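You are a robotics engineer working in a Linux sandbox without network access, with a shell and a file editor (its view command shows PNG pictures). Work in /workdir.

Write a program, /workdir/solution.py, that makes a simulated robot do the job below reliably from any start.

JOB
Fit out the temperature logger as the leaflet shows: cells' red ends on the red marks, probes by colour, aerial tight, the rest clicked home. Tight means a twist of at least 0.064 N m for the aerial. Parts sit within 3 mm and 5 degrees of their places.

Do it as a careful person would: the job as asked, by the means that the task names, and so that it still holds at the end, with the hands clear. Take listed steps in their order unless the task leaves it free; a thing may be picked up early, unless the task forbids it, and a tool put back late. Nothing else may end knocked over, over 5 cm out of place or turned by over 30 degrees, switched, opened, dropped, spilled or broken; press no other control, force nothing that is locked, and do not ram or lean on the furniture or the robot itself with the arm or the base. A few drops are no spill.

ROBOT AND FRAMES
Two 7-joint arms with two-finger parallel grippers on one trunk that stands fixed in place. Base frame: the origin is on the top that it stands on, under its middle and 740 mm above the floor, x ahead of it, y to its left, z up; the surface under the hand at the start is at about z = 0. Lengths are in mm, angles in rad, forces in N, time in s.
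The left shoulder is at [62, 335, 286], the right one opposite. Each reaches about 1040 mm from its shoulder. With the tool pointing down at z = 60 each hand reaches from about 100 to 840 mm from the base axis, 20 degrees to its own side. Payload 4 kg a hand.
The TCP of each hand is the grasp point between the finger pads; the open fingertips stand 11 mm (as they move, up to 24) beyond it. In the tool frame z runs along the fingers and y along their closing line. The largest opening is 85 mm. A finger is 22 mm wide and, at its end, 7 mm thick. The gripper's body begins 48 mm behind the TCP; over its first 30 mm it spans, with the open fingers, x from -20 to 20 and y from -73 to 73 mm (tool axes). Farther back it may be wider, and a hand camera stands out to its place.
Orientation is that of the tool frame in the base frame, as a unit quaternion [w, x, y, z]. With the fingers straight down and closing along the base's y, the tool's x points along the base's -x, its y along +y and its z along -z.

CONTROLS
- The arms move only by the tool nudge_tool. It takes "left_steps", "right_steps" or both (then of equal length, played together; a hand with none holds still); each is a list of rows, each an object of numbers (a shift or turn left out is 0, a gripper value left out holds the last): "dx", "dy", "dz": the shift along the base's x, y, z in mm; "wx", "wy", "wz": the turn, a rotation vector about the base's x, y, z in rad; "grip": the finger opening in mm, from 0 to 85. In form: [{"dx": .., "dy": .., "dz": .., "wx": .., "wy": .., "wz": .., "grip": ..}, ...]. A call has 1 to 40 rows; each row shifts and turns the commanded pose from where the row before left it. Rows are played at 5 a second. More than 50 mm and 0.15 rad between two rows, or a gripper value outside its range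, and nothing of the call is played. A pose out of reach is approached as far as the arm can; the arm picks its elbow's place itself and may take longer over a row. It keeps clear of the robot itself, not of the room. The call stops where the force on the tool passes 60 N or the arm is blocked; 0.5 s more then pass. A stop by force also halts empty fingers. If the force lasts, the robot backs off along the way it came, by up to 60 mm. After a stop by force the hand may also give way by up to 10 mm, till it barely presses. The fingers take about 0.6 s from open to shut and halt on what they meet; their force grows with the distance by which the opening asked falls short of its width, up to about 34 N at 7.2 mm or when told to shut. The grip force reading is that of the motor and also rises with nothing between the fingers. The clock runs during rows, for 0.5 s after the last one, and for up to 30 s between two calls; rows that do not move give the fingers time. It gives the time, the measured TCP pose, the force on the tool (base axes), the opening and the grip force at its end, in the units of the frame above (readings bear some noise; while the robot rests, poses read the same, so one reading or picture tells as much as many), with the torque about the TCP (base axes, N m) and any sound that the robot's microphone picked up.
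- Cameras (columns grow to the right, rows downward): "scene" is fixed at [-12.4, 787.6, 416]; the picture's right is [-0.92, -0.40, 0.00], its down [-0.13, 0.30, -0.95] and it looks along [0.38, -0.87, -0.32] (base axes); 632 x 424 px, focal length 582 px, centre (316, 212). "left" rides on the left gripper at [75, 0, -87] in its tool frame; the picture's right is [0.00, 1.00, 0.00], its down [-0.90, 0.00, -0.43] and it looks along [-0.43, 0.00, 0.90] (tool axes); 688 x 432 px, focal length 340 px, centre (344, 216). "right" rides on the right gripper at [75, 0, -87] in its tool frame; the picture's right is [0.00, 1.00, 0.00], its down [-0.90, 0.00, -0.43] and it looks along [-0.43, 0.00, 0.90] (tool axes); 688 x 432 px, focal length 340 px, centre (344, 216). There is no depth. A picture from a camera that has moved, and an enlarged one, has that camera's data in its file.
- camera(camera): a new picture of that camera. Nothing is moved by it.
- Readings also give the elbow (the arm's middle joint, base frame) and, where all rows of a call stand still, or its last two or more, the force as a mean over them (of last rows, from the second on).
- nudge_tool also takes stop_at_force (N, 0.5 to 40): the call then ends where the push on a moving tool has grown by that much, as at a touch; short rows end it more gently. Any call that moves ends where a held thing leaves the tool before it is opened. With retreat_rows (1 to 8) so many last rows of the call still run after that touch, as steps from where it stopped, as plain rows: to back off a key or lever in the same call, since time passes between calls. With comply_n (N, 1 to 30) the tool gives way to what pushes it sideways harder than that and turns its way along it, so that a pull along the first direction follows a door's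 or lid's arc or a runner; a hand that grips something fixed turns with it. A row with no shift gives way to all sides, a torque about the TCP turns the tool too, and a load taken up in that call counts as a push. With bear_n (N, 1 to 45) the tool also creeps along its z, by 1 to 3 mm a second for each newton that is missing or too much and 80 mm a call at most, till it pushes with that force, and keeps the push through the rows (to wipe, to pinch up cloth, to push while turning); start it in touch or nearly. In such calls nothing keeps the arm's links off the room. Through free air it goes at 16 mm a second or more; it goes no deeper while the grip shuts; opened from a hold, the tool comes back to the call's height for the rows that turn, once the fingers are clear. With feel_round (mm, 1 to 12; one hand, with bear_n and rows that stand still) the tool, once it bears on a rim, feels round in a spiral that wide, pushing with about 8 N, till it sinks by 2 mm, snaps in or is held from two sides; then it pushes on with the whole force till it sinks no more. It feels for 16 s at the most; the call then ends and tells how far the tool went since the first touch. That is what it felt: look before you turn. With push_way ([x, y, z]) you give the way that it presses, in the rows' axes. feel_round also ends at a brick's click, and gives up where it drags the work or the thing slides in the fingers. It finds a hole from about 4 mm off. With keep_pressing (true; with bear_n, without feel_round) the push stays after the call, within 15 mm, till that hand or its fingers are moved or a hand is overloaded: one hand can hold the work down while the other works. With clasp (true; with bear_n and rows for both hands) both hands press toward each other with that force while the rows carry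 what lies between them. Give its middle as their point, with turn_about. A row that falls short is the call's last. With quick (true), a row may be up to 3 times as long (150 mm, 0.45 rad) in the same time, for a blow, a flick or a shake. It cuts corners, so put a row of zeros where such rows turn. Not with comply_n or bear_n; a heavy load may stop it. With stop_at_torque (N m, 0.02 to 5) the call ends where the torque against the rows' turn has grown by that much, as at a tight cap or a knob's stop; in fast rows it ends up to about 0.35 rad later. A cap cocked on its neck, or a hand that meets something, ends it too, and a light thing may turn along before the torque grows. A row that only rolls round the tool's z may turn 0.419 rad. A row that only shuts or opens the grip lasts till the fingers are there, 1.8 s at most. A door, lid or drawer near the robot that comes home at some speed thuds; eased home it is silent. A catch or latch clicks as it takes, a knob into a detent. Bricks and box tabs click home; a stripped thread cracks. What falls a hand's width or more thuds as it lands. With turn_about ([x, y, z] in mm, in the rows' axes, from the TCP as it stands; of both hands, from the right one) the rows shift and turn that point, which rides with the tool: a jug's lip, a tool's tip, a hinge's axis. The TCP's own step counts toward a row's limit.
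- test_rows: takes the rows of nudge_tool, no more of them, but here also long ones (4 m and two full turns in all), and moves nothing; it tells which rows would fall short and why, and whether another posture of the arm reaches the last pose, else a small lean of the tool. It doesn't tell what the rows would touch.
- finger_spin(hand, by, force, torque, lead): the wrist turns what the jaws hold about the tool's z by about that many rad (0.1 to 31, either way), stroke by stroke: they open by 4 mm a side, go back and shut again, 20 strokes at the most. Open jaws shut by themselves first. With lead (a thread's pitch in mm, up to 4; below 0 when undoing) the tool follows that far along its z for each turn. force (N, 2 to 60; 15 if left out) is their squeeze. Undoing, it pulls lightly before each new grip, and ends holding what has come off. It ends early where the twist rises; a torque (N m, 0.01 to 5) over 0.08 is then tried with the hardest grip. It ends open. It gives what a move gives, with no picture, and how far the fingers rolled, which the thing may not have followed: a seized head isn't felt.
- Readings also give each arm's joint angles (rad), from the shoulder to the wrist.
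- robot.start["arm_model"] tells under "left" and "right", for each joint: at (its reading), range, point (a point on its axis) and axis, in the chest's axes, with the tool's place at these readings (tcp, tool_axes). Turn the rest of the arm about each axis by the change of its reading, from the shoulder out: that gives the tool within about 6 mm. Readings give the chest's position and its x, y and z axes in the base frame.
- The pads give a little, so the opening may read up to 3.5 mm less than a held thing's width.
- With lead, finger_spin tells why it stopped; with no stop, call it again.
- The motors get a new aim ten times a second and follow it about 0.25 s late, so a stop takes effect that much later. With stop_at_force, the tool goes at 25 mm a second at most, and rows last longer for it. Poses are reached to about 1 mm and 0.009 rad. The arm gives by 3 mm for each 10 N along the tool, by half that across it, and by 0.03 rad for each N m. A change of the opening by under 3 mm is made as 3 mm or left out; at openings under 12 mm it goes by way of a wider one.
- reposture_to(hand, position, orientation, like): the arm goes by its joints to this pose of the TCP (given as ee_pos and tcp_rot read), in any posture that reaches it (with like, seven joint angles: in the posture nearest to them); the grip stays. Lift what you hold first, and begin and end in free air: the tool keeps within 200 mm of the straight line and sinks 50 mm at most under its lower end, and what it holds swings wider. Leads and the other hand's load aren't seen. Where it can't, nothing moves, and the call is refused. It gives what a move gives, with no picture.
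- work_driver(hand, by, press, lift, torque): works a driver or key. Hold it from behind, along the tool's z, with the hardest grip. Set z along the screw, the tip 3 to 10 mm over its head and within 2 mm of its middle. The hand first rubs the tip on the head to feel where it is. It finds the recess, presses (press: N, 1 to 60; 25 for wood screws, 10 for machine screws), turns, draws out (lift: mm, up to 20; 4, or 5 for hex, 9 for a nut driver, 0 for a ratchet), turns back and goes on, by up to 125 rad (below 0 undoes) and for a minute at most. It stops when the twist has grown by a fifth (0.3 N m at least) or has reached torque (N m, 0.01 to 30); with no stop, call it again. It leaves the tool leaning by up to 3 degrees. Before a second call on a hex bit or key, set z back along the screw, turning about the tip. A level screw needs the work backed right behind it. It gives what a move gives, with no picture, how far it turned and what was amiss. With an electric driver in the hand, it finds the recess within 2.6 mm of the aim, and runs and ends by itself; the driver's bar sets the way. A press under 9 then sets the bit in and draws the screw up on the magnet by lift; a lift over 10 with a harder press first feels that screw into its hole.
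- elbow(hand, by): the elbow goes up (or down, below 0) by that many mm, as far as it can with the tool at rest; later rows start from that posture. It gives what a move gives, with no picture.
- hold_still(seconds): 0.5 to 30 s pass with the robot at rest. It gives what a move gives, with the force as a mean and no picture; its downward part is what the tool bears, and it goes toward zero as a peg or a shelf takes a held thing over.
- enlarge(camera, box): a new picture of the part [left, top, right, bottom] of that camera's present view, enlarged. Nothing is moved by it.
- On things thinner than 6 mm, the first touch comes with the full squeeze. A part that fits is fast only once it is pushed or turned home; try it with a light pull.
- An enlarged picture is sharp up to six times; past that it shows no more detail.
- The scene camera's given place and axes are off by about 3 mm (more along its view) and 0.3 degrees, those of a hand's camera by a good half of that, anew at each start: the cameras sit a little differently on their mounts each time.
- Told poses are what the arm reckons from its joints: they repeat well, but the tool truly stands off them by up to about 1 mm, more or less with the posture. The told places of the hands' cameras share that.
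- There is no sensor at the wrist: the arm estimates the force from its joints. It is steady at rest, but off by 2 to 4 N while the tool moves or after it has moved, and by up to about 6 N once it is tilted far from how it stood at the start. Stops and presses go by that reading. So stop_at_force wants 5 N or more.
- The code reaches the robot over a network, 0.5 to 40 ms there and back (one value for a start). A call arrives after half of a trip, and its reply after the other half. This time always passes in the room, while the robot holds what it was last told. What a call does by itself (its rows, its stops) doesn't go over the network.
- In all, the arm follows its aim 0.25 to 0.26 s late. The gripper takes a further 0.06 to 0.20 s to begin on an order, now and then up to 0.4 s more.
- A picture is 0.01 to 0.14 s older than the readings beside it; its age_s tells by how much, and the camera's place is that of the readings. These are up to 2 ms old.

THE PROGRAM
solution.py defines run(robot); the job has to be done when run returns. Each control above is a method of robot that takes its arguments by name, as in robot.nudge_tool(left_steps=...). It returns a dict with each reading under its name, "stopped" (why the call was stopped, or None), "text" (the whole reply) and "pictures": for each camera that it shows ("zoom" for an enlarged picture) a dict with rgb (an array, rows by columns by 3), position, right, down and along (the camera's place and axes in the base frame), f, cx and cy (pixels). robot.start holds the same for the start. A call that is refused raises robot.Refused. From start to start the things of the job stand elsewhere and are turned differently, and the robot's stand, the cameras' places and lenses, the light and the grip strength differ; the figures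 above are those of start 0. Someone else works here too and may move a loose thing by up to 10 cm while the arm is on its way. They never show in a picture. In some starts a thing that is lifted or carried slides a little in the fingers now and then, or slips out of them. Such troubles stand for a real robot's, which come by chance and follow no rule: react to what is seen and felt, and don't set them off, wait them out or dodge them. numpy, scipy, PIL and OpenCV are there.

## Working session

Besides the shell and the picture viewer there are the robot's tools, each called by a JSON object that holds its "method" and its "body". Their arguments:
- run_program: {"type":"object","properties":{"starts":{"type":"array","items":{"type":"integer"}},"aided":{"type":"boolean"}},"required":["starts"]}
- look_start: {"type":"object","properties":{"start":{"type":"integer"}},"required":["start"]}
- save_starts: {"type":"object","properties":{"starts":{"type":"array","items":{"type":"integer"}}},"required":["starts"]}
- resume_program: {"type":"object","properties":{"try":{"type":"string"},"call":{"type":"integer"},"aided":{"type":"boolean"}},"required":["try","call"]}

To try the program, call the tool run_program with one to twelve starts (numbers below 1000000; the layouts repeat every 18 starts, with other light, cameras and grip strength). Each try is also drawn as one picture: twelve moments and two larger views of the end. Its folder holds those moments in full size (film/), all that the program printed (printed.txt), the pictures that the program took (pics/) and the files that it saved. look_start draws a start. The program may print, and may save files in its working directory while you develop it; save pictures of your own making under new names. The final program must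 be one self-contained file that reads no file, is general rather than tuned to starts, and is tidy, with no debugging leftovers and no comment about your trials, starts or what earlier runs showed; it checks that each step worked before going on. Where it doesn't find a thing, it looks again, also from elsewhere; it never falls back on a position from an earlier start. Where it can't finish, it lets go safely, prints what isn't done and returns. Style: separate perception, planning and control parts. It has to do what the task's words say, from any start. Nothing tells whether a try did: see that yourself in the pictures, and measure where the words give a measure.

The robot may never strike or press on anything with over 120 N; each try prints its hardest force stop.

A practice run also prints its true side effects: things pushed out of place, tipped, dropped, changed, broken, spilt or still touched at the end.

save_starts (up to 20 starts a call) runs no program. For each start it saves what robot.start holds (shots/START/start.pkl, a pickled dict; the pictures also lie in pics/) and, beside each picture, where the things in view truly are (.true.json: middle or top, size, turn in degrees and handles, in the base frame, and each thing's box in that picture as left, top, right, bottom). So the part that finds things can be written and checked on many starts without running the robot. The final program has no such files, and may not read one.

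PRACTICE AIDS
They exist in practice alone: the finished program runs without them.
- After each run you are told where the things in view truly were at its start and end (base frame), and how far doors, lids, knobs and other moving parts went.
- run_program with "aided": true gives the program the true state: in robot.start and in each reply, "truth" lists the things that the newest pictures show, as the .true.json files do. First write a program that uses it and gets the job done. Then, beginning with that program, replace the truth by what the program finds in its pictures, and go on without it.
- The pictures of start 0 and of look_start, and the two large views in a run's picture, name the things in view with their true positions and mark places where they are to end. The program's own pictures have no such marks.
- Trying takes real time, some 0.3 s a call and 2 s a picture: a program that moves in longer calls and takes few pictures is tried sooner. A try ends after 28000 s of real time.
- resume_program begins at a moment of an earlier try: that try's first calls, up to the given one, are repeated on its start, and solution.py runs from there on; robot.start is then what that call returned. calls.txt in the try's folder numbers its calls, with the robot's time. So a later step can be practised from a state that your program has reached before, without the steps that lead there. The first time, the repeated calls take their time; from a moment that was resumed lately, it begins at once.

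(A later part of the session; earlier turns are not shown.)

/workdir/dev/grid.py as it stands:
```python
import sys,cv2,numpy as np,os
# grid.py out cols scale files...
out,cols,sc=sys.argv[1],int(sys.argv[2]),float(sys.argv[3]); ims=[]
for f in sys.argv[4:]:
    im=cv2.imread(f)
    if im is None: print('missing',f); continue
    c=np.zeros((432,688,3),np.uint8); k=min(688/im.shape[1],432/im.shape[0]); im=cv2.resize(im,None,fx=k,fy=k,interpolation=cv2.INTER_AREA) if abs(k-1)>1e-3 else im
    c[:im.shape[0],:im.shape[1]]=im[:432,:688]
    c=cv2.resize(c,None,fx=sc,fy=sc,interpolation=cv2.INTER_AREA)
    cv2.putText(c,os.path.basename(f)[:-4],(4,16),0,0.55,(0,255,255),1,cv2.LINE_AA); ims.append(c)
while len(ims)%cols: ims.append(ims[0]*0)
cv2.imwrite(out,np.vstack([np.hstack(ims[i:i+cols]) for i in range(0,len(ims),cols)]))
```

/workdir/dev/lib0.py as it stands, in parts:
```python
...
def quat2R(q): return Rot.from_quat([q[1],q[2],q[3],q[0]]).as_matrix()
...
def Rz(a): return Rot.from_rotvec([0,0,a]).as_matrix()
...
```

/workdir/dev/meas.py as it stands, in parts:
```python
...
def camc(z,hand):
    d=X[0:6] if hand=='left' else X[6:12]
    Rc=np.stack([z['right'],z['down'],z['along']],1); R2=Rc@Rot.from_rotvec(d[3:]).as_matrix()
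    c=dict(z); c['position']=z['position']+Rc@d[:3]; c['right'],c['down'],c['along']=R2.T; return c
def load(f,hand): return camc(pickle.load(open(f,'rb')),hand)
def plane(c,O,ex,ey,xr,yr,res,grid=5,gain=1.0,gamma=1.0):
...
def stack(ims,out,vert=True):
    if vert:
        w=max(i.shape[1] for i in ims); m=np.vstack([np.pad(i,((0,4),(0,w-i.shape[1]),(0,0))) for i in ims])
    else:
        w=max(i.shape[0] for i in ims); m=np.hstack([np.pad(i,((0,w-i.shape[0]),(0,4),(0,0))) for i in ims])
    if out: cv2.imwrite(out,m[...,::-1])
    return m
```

{"method": "run_program", "body": {"starts": [0], "aided": true}}

```text
start 0: the program ran to its end; ended at 541 s after 344 calls; force stops 3, the hardest at 76 N; side effects: none; picture: runs/009_start0/film.png
truly, at the start (base frame, mm): logger case middle [352.0, 6.0, 29.0], turned -100.0 degrees; lithium cell middle [343.0, 308.0, 23.0], turned -3.0 degrees; lithium cell middle [263.0, 113.0, 13.0], turned 163.0 degrees; battery cover middle [440.0, 303.0, 28.0], turned -118.0 degrees; display module middle [260.0, -161.0, 12.0], turned 24.0 degrees; memory stick middle [369.0, -217.0, 16.0], turned 150.0 degrees; aerial middle [351.0, -304.0, 53.0], turned -96.0 degrees; red probe middle [411.0, -240.0, 55.0], turned -96.0 degrees; yellow probe middle [404.0, -316.0, 55.0], turned -96.0 degrees; green probe middle [415.0, -203.0, 55.0], turned -96.0 degrees; purple probe middle [407.0, -278.0, 55.0], turned -96.0 degrees; logger leaflet middle [587.0, -47.0, 133.0], turned -94.0 degrees; probe board middle [352.0, -254.0, 13.0], turned -96.0 degrees; battery board middle [376.0, 272.0, 7.0], turned -93.0 degrees
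truly, at the end (base frame, mm): logger case middle [352.0, 6.0, 29.0], turned -100.0 degrees; lithium cell middle [298.0, -13.0, 49.0], turned -100.0 degrees; battery cover middle [303.0, 15.0, 52.0], turned -100.0 degrees; display module middle [359.0, 61.0, 40.0], turned -100.0 degrees; memory stick middle [369.0, -217.0, 16.0], turned 150.0 degrees; aerial middle [378.0, -84.0, 82.0], turned -89.0 degrees; red probe middle [412.0, -241.0, 55.0], turned -107.0 degrees; green probe middle [415.0, -203.0, 55.0], turned -96.0 degrees; purple probe middle [365.0, 5.0, 49.0], turned 156.0 degrees; logger leaflet middle [587.0, -47.0, 133.0], turned -94.0 degrees; battery board middle [376.0, 272.0, 7.0], turned -93.0 degrees; probe board middle [352.0, -254.0, 13.0], turned -96.0 degrees
the hardest at 76 N'}
  push1 [388.8 -29.9  68.7] F [0.9, 0.4, 6.4] T [-0.06, 0.07, -0.02] t 519.8 
   EXTRA {'stops so far': '4, the hardest at 76 N'}
  push2 [389.1 -30.1  68. ] F [1.4, -0.7, 8.7] T [-0.08, 0.06, -0.06] t 520.9 
   EXTRA {'stops so far': '4, the hardest at 76 N'}
  push3 [389.8 -30.1  68.2] F [1.7, -1.1, 10.2] T [-0.12, -0.04, 0.0] t 522.0 
   EXTRA {'stops so far': '4, the hardest at 76 N'}
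  push4 [391.8 -30.3  67.5] F [3.3, -1.6, 12.2] T [-0.05, -0.08, 0.03] t 523.2 
   EXTRA {'stops so far': '4, the hardest at 76 N'}
  push5 [392.1 -30.3  67.3] F [3.8, -1.9, 13.2] T [0.03, -0.1, 0.01] t 524.3 
   EXTRA {'stops so far': '4, the hardest at 76 N'}
  push6 [392.2 -30.3  67.2] F [2.8, -2.5, 15.8] T [0.04, -0.05, 0.03] t 525.4 
   EXTRA {'stops so far': '4, the hardest at 76 N'}
  push7 [394.8 -29.6  65.3] F [7.0, -1.4, 15.4] T [-0.01, -0.01, -0.13] t 526.6 
   EXTRA {'stops so far': '4, the hardest at 76 N'}
  push8 [394.9 -29.5  65.1] F [6.3, -1.2, 16.3] T [0.0, 0.01, -0.12] t 527.7 
   EXTRA {'stops so far': '4, the hardest at 76 N'}
  push9 [396.1 -29.2  63.9] F [8.2, -0.5, 15.9] T [0.04, -0.16, -0.09] t 528.8 
   EXTRA {'stops so far': '4, the hardest at 76 N'}
  push10 [392.2 -29.5  59.4] F [3.6, 0.3, 12.4] T [-0.09, -0.19, -0.16] t 530.0 
   EXTRA {'stops so far': '4, the hardest at 76 N'}
  push11 [392.1 -29.6  59.4] F [4.2, 0.3, 14.8] T [-0.11, -0.22, -0.13] t 531.1 
   EXTRA {'stops so far': '4, the hardest at 76 N'}
  push12 [392.1 -29.5  59.4] F [4.0, -0.2, 16.8] T [-0.12, -0.18, -0.14] t 532.2 
   EXTRA {'stops so far': '4, the hardest at 76 N'}
  push13 [392.1 -29.5  59.4] F [3.0, -0.9, 21.2] T [-0.18, -0.16, -0.13] t 533.4 
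   EXTRA {'stops so far': '4, the hardest at 76 N'}
  push14 [392.1 -29.5  59.4] F [2.5, -1.4, 23.2] T [-0.19, -0.14, -0.13] t 534.5 
   EXTRA {'stops so far': '4, the hardest at 76 N'}
  push15 [392.1 -29.5  59.4] F [2.0, -1.9, 25.1] T [-0.18, -0.12, -0.14] t 535.6 
   EXTRA {'stops so far': '4, the hardest at 76 N'}
  relax [392.1 -29.5  59.4] F [5.4, 1.3, 10.6] T [-0.1, -0.23, -0.12] t 536.6 
   EXTRA {'stops so far': '4, the hardest at 76 N'}
   EXTRA {'stops so far': '4, the hardest at 76 N'}
  grip 24 24.1 0.0
   EXTRA {'stops so far': '4, the hardest at 76 N'}
  SHORT right [382.3 -32.  160.4] [386.98 -30.38 166.2 ] 0.006601244277929698 None [0.609, 0.483, -0.194, 1.745, 0.112, 0.93, 0.545]
   EXTRA {'stops so far': '4, the hardest at 76 N'}
[([365.0, 5.0, 49.0], 156.0, 79)] [386.98 -30.38  65.2 ]
```

```bash
cd /workdir; d=$(ls -d runs/* | tail -1); sed 's/ T \[[^]]*\]//' $d/printed.txt | cut -c1-130 | head -90; ls $d/*.png
```

```text
  grip 0 25.5 34.0
goal [297.64 -12.99  65.9 ]
  touch [298.2 -13.6  73.8] F [-1.2, 1.1, -1.1] t 39.6 stopped in row 14 (left hand): the force
  push0 [298.2 -13.6  73.8] F [-1.6, 1.5, 1.5] t 40.7 
  push1 [298.2 -13.6  73.7] F [-1.9, 2.1, 3.6] t 41.9 
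  push2 [298.  -13.7  71.7] F [-1.8, 1.6, 4.8] t 43.0 
  push3 [298.2 -13.5  71.1] F [-1.8, 2.0, 5.0] t 44.1 
  push4 [298.1 -13.7  69.4] F [-1.7, 1.1, 5.0] t 45.3 
  push5 [298.3 -13.7  67.9] F [-0.7, 0.5, 4.6] t 46.4 
   EXTRA {'heard': 'snap'}
  push6 [298.2 -13.7  66.9] F [-0.6, 0.3, 5.2] t 47.5 
  push7 [298.2 -13.5  66.1] F [-0.9, 1.1, 7.4] t 48.7 
  push8 [298.2 -13.5  66.1] F [-1.1, 1.5, 8.7] t 49.8 
  push9 [298.2 -13.5  66.1] F [-1.9, 2.5, 13.0] t 50.9 
  push10 [298.2 -13.5  66.1] F [-2.2, 3.0, 15.3] t 52.1 
  push11 [298.2 -13.5  66. ] F [-2.9, 4.1, 19.7] t 53.2 
  push12 [298.2 -13.6  66. ] F [-3.3, 4.5, 21.8] t 54.4 
  push13 [298.2 -13.6  65.9] F [-3.5, 5.0, 23.9] t 55.5 
  push14 [298.3 -14.1  64.6] F [-4.0, 5.8, 25.8] t 56.6 
  relax [298.3 -14.   64.6] F [-0.6, 0.7, 8.3] t 57.5 
  grip 36 36.3 0.1
  SHORT left [296.7 -12.4 142. ] [297.64 -12.99 145.9 ] 0.0023386285794907975 None [0.887, 0.459, -0.103, 1.855, 0.058, 0.831, 0.7
[([299.0, -13.0, 49.0], -100.0, 0), ([263.0, 113.0, 13.0], 163.0, 12)] [297.64 -12.99  49.2 ]
  grip 0 25.9 34.0
goal [307.61  43.13  65.9 ]
  touch [308.4  44.3  73.8] F [0.2, 3.0, -2.0] t 84.8 stopped in row 13 (left hand): the force
  push0 [308.5  44.3  73.8] F [0.3, 3.5, -0.3] t 85.9 
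  push1 [308.5  44.3  73.1] F [0.1, 4.6, 3.2] t 87.0 
  push2 [308.5  44.3  72.7] F [-0.4, 4.6, 4.4] t 88.2 
  push3 [308.6  44.2  72. ] F [-0.9, 5.1, 6.0] t 89.3 
  push4 [308.4  44.3  69.8] F [-1.2, 4.7, 4.7] t 90.5 
  push5 [308.6  44.2  68.4] F [-0.5, 4.4, 4.9] t 91.6 
  push6 [308.6  44.3  67.2] F [-1.0, 3.5, 5.4] t 92.7 
   EXTRA {'heard': 'snap'}
  push7 [308.7  44.1  65.9] F [-0.2, 4.1, 5.5] t 93.9 
  push8 [308.8  44.2  65.2] F [-0.4, 4.7, 7.0] t 95.0 
  push9 [308.8  44.2  65.2] F [-0.9, 5.3, 10.0] t 96.1 
  push10 [308.8  44.2  65.2] F [-1.6, 6.1, 14.7] t 97.3 
  push11 [308.8  44.2  65.1] F [-2.0, 6.7, 17.1] t 98.4 
  push12 [308.8  44.2  65.1] F [-2.4, 7.1, 19.4] t 99.5 
  push13 [308.8  44.1  64.9] F [-3.0, 7.8, 23.3] t 100.7 
  push14 [308.4  43.9  63.4] F [-3.5, 7.7, 22.5] t 101.8 
  push15 [308.3  43.9  62.9] F [-3.0, 6.6, 24.7] t 102.9 
  push16 [308.4  43.6  61.7] F [-3.4, 7.6, 25.3] t 104.1 
  relax [308.4  43.6  61.7] F [0.2, 3.1, 6.7] t 105.0 
  grip 36 36.3 0.0
  SHORT left [307.1  43.2 143.1] [307.61  43.13 145.9 ] 0.005676553176360115 None [0.74, 0.393, -0.154, 1.97, 0.082, 0.787, 0.81]
[([299.0, -13.0, 49.0], -100.0, 0), ([309.0, 43.0, 49.0], -100.0, 22)] [307.61  43.13  49.2 ]
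  grip 0 42.9 34.0
goal [302.63  15.07  68.4 ]
  touch [303.6  15.1  70.3] F [-1.0, 0.8, -0.8] t 158.6 stopped in row 20 (left hand): the force
  push0 [303.6  15.1  70.3] F [-1.2, 1.2, 1.3] t 159.7 
  push1 [303.7  15.   70.2] F [-1.9, 2.2, 5.9] t 160.9 
  push2 [303.7  15.   70.1] F [-2.2, 2.7, 8.2] t 162.0 
  push3 [303.7  15.   70.1] F [-2.6, 3.2, 10.5] t 163.1 
  push4 [303.7  14.9  70. ] F [-3.3, 4.1, 15.0] t 164.3 
   EXTRA {'heard': 'snap'}
  push5 [303.5  15.6  69.2] F [-3.0, 5.1, 14.8] t 165.4 
  push6 [303.5  15.6  69.2] F [-2.0, 6.8, 16.9] t 166.5 
  push7 [303.5  15.5  69.2] F [-2.7, 7.8, 21.5] t 167.7 
  push8 [303.5  15.5  69.2] F [-3.0, 8.2, 23.8] t 168.8 
  push9 [303.4  15.4  68.5] F [-3.4, 8.4, 27.1] t 169.9 
  relax [303.4  15.4  68.5] F [-1.5, 2.4, 7.6] t 170.9 
  grip 56 57.0 0.1
  SHORT left [301.9  14.1 144.6] [302.63  15.07 148.4 ] 0.004750723571893832 None [0.679, 0.442, -0.323, 1.906, 0.19, 0.822, 0.644
[([304.0, 15.0, 52.0], -100.0, 0)] [302.63  15.07  52.2 ]
ease 0.5939525321052129 0.5999995834936179
  grip 0 54.0 33.6
  SHORT right [355.4  57.1 171.8] [357.53  61.18 170.  ] 0.026161759246822663 None [0.843, 0.538, -0.112, 1.599, 0.066, 0.984, -1.
   EXTRA {'stops so far': '1, the hardest at 60 N'}
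  SHORT right [361.5  58.7 147.3] [357.53  61.18  97.74] 0.06472077519391677 stopped in row 2 (right hand): the force on the tool 
   EXTRA {'stops so far': '1, the hardest at 60 N'}
   EXTRA {'stops so far': '1, the hardest at 60 N'}
   EXTRA {'stops so far': '1, the hardest at 60 N'}
   EXTRA {'stops so far': '1, the hardest at 60 N'}
   EXTRA {'stops so far': '1, the hardest at 60 N'}
   EXTRA {'stops so far': '1, the hardest at 60 N'}
goal [357.53  61.18  57.74]
   EXTRA {'stops so far': '1, the hardest at 60 N'}
  touch [358.1  61.8  70.6] F [1.2, 0.9, 0.8] t 234.5 stopped in row 6 (right hand): the force
   EXTRA {'stops so far': '1, the hardest at 60 N'}
  push0 [358.   61.8  70.6] F [3.2, 1.8, 2.6] t 235.6 
   EXTRA {'stops so far': '1, the hardest at 60 N'}
  push1 [358.   61.7  70.3] F [2.6, 0.7, 6.2] t 236.8 
   EXTRA {'stops so far': '1, the hardest at 60 N'}
  push2 [358.   61.6  70.2] F [2.2, 0.0, 8.2] t 237.9 
   EXTRA {'stops so far': '1, the hardest at 60 N'}
  push3 [357.9  61.5  70.1] F [1.7, -0.5, 10.1] t 239.0 
   EXTRA {'stops so far': '1, the hardest at 60 N'}
  push4 [357.9  61.5  70.1] F [1.6, -2.4, 12.5] t 240.2 
runs/009_start0/aer_a.png
runs/009_start0/aer_b.png
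runs/009_start0/aer_d.png
runs/009_start0/aer_h.png
runs/009_start0/cell_d0.png
runs/009_start0/cell_d1.png
runs/009_start0/cell_h0.png
runs/009_start0/cell_h1.png
runs/009_start0/cell_s.png
runs/009_start0/cell_w0.png
runs/009_start0/cell_w1.png
runs/009_start0/cover_d.png
runs/009_start0/cover_h.png
runs/009_start0/cover_s.png
runs/009_start0/cover_u.png
runs/009_start0/disp_a.png
runs/009_start0/disp_b.png
runs/009_start0/disp_d.png
runs/009_start0/disp_h.png
runs/009_start0/film.png
runs/009_start0/probe_a.png
runs/009_start0/probe_b.png
runs/009_start0/probe_d.png
runs/009_start0/probe_h.png
runs/009_start0/stick_a.png
runs/009_start0/stick_d.png
runs/009_start0/stick_h.png
runs/009_start0/stick_l.png
runs/009_start0/stick_w.png
```

```bash
cd /workdir; d=runs/009_start0; tail -n +91 $d/printed.txt | grep -v "EXTRA {'stops so far[^}]*N'}$" | sed 's/ T \[[^]]*\]//' | cut -c1-170 | awk '!/push/ || NR%3==0' | grep -v '^left_\|^right_\|^chest' | head -70; cd $d; python3 ../../dev/grid.py ../../view/a.png 4 0.7 cell_s.png cell_h0.png cell_w1.png cover_u.png cover_h.png disp_a.png disp_b.png disp_h.png stick_a.png stick_w.png aer_a.png aer_b.png aer_h.png aer_d.png probe_a.png probe_h.png
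```

```text
  push7 [358.1  61.3  69.8] F [-0.9, -5.3, 20.8] t 243.6 
   EXTRA {'heard': 'snap', 'stops so far': '1, the hardest at 60 N'}
  push9 [358.5  61.3  64.3] F [1.3, -1.3, 16.5] t 245.8 
  push12 [358.8  61.3  63.8] F [0.0, -3.6, 24.2] t 249.2 
  relax [358.4  61.3  63.7] F [2.0, -0.4, 12.8] t 251.3 
  grip 64 64.0 0.0
  SHORT right [355.1  58.2 126.7] [357.53  61.18 137.74] 0.01903607710169001 None [0.866, 0.623, -0.087, 1.606, 0.068, 0.934, -1.152]
[([359.0, 61.0, 40.0], -100.0, 0)] [357.53  61.18  38.2 ]
  SHORT right [349.9  49.5 147. ] [355.3  58.2 190. ] 0.13699629177593375 stopped in row 2 (right hand): the arm was blocked (hand on the other arm); the commanded pose i
  SHORT right [ 374.9 -209.8   53.1] [ 372.25 -211.37   40.57] 0.043959991678303785 None [0.632, 0.522, 0.326, 2.248, -0.368, 0.382, -2.101]
  SHORT right [ 376.2 -208.8   52.8] [ 372.25 -211.37   35.57] 0.06536544472537466 stopped in row 1 (right hand): the force on the tool passed its limit at 76 N (the read
  SHORT right [ 378.9 -208.1   53.3] [ 372.25 -211.37   35.57] 0.04745740760182781 None [0.609, 0.522, 0.312, 2.243, -0.389, 0.379, -2.072]
  SHORT right [ 379.7 -208.6   53.5] [ 372.25 -211.37   35.57] 0.06534214891503029 stopped in row 1 (right hand): the force on the tool passed its limit at 68 N (the read
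  SHORT right [ 380.7 -207.    52.9] [ 372.25 -211.37   35.57] 0.048817605968656926 None [0.628, 0.529, 0.328, 2.234, -0.391, 0.384, -2.079]
  grip 0 0.0 25.2
  SHORT right [ 359.7 -215.5  102.5] [ 372.25 -211.37  125.57] 0.07414866953643963 None [0.635, 0.419, 0.398, 2.157, -0.297, 0.686, -2.121]
  put [ 379.1 -513.5   23.7] F [1.5, 1.2, 1.7] t 294.4 stopped in row 17 (right hand): the forc
[ 378.87 -513.6    25.57]
  grip 30 30.0 0.0
[([369.0, -217.0, 16.0], 150.0, 90)]
ease 0.5848195641900756 0.5960582409264302
  grip 0 0.0 27.7
goal [360.4  -25.66  68.61]
  touch [361.  -25.5  61.8] F [0.2, 0.1, 2.3] t 326.5 stopped in row 19 (right hand): the forc
  push2 [361.  -25.5  61.8] F [-1.0, -1.2, 10.7] t 329.9 
  push5 [361.1 -25.6  61.7] F [-2.2, -2.6, 19.2] t 333.3 
  relax [360.9 -25.4  61.8] F [-1.2, -1.7, 11.1] t 336.5 
  grip 30 30.0 0.0
  SHORT right [393.8 -32.2 114.1] [394.28 -31.67 117.76] 0.005117139514585438 None [0.709, 0.895, 0.435, 1.358, -0.618, 1.55, -0.302]
[([369.0, -217.0, 16.0], 150.0, 90)] [342.67 -22.51  46.7 ]
  grip 0 14.8 34.1
goal [377.54 -83.54  79.7 ]
  touch [377.6 -83.6  85.9] F [0.9, 0.7, 2.0] t 393.1 stopped in row 13 (right hand): the forc
   EXTRA {'stops so far': '4, the hardest at 76 N', 'fingers rolled': 17.279, 'strokes': 6}
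  spin [377.8 -84.   84.3] F [1.1, 1.2, 1.0] t 455.9 
 None ght_gripper_force: 0.1
stops so far: 4, the hardest at 76 N
fingers rolled: 17.279
strokes: 6
   EXTRA {'stops so far': '4, the hardest at 76 N', 'fingers rolled': 1.239, 'strokes': 3}
  spin [377.8 -84.5  84.1] F [0.2, 1.8, -0.6] t 478.4 the twist at the wrist rose to the torqu
 the twist at the wrist rose to the torque asked for 94, 1.976, -0.408, 0.698, -1.669]
stops so far: 4, the hardest at 76 N
fingers rolled: 1.239
strokes: 3
stopped: the twist at the wrist rose to the torque asked for
  grip 30 30.3 0.0
[([378.0, -84.0, 82.0], -89.0, 0)] [377.54 -83.54  81.7 ]
  grip 0 15.9 34.0
  lift [ 406.6 -277.9  166.4] F [0.8, 1.1, -0.2] t 496.6 
   EXTRA {'heard': 'thud', 'stops so far': '4, the hardest at 76 N'}
  SHORT right [379.9 -40.9 206.4] [386.98 -30.38 200.  ] 0.2508086204851545 stopped in row 13 (right hand): the held thing left the tool; the commanded pose is now the me
goal [386.98 -30.38  66.2 ]
  touch [387.9 -30.2  68.8] F [0.2, 1.2, 2.1] t 517.5 stopped in row 16 (right hand): the forc
  push1 [388.8 -29.9  68.7] F [0.9, 0.4, 6.4] t 519.8 
  push4 [391.8 -30.3  67.5] F [3.3, -1.6, 12.2] t 523.2 
  push7 [394.8 -29.6  65.3] F [7.0, -1.4, 15.4] t 526.6 
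  push10 [392.2 -29.5  59.4] F [3.6, 0.3, 12.4] t 530.0 
  push13 [392.1 -29.5  59.4] F [3.0, -0.9, 21.2] t 533.4 
  relax [392.1 -29.5  59.4] F [5.4, 1.3, 10.6] t 536.6 
  grip 24 24.1 0.0
  SHORT right [382.3 -32.  160.4] [386.98 -30.38 166.2 ] 0.006601244277929698 None [0.609, 0.483, -0.194, 1.745, 0.112, 0.93, 0.545]
[([365.0, 5.0, 49.0], 156.0, 79)] [386.98 -30.38  65.2 ]
```

View /workdir/view/a.png

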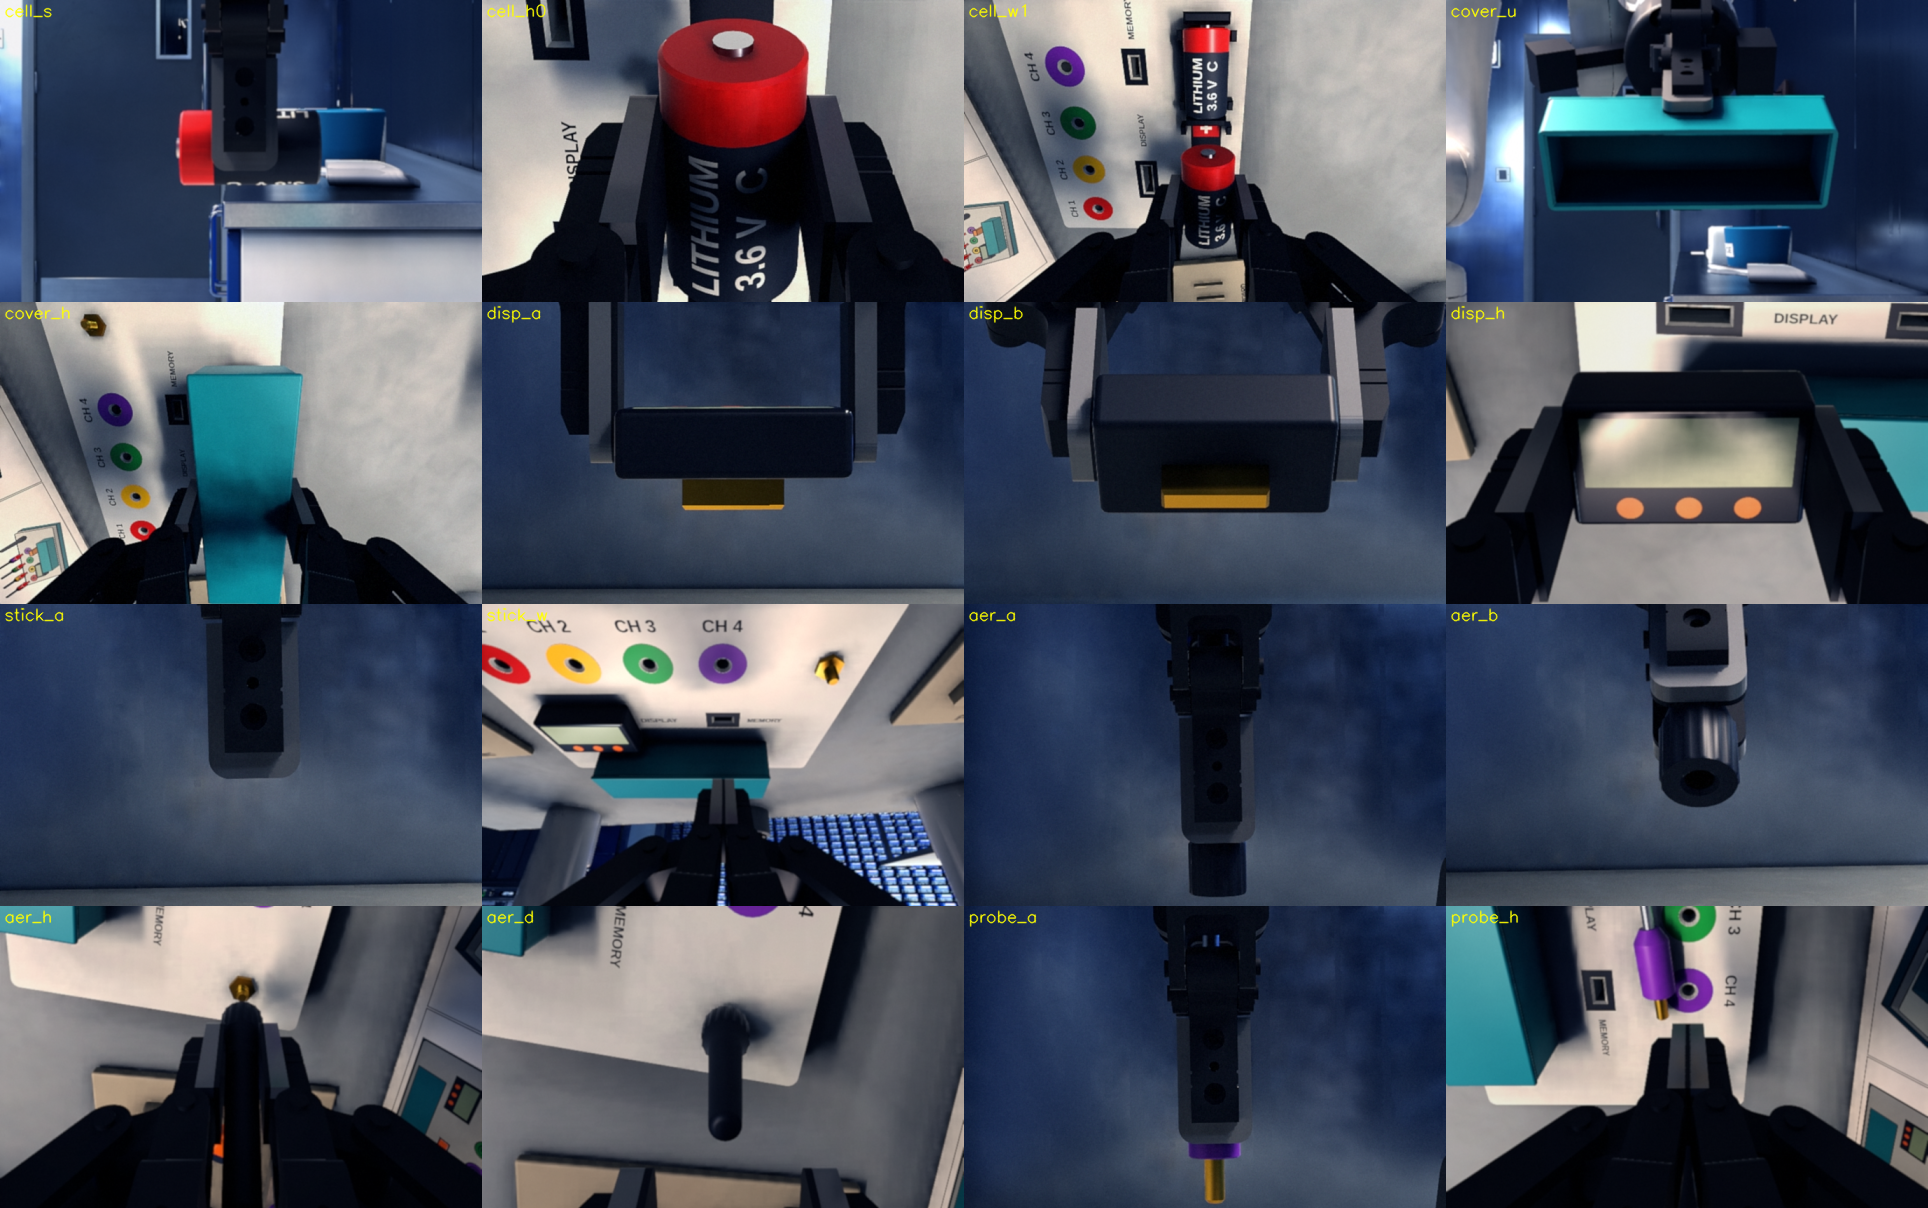

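```bash
cd /workdir; cat > dev/m3.py <<'E'
import sys; sys.path.insert(0,'dev')
from meas import *
p='runs/009_start0/'
def side(n,ax,xr,yr,res,g=0.45,off=0):
    z=pickle.load(open(p+n+'.pkl','rb')); c=camc(z,z['hand']); o=z['R' if z['hand']=='left' else 'L']; R=quat2R(o[1])
    nrm=R[:,1-ax]; nrm=nrm*np.sign(nrm@(c['position']-o[0]))
    return plane(c,np.array(o[0])+nrm*off,R[:,ax],-R[:,2],xr,yr,res,5,gamma=g)
r1=stack([side('cell_s',0,(-32,32),(-35,5),0.1),side('disp_a',1,(-32,32),(-36,4),0.1,off=17),side('disp_a',1,(-20,20),(-36,4),0.1,off=3)],None,False)
C=np.array([352,6,0.])+Rz(np.radians(-100.07))@[-0.3,0.8,0]
def upright(f,hand,P,xr,yr,res,g=0.45):
    c=load(f,hand); d=np.array(P)-c['position']; d[2]=0; d/=np.linalg.norm(d)
    return plane(c,P,np.cross(d,[0,0,1]),[0,0,1],xr,yr,res,5,gamma=g)
A=C+Rz(np.radians(-100.07))@[84,40,39.2]
r2=stack([side('aer_a',0,(-15,15),(-45,-15),0.1,0.35),side('probe_b',0,(-15,15),(-48,-18),0.1),upright(p+'aer_d.pkl','right',A,(-15,15),(-20,100),0.2),upright('runs/003_start0/probes.pkl','right',[411,-240,12],(-15,15),(0,100),0.17),
  plane(load('runs/003_start0/stick1.pkl','right'),[369,-217,16],Rz(np.radians(150))[:,0],Rz(np.radians(60))[:,0],(-14,14),(-28,28),0.1,gamma=.8),
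  plane(load('runs/003_start0/pboard.pkl','right'),[352,-254,20],Rz(np.radians(-96))[:,0],Rz(np.radians(-96))[:,1],(-95,95),(-95,95),0.33,10,gamma=.8)],None,False)
stack([r1,r2],'view/a.png')
E
python3 dev/m3.py
```

```text
(no output)
```

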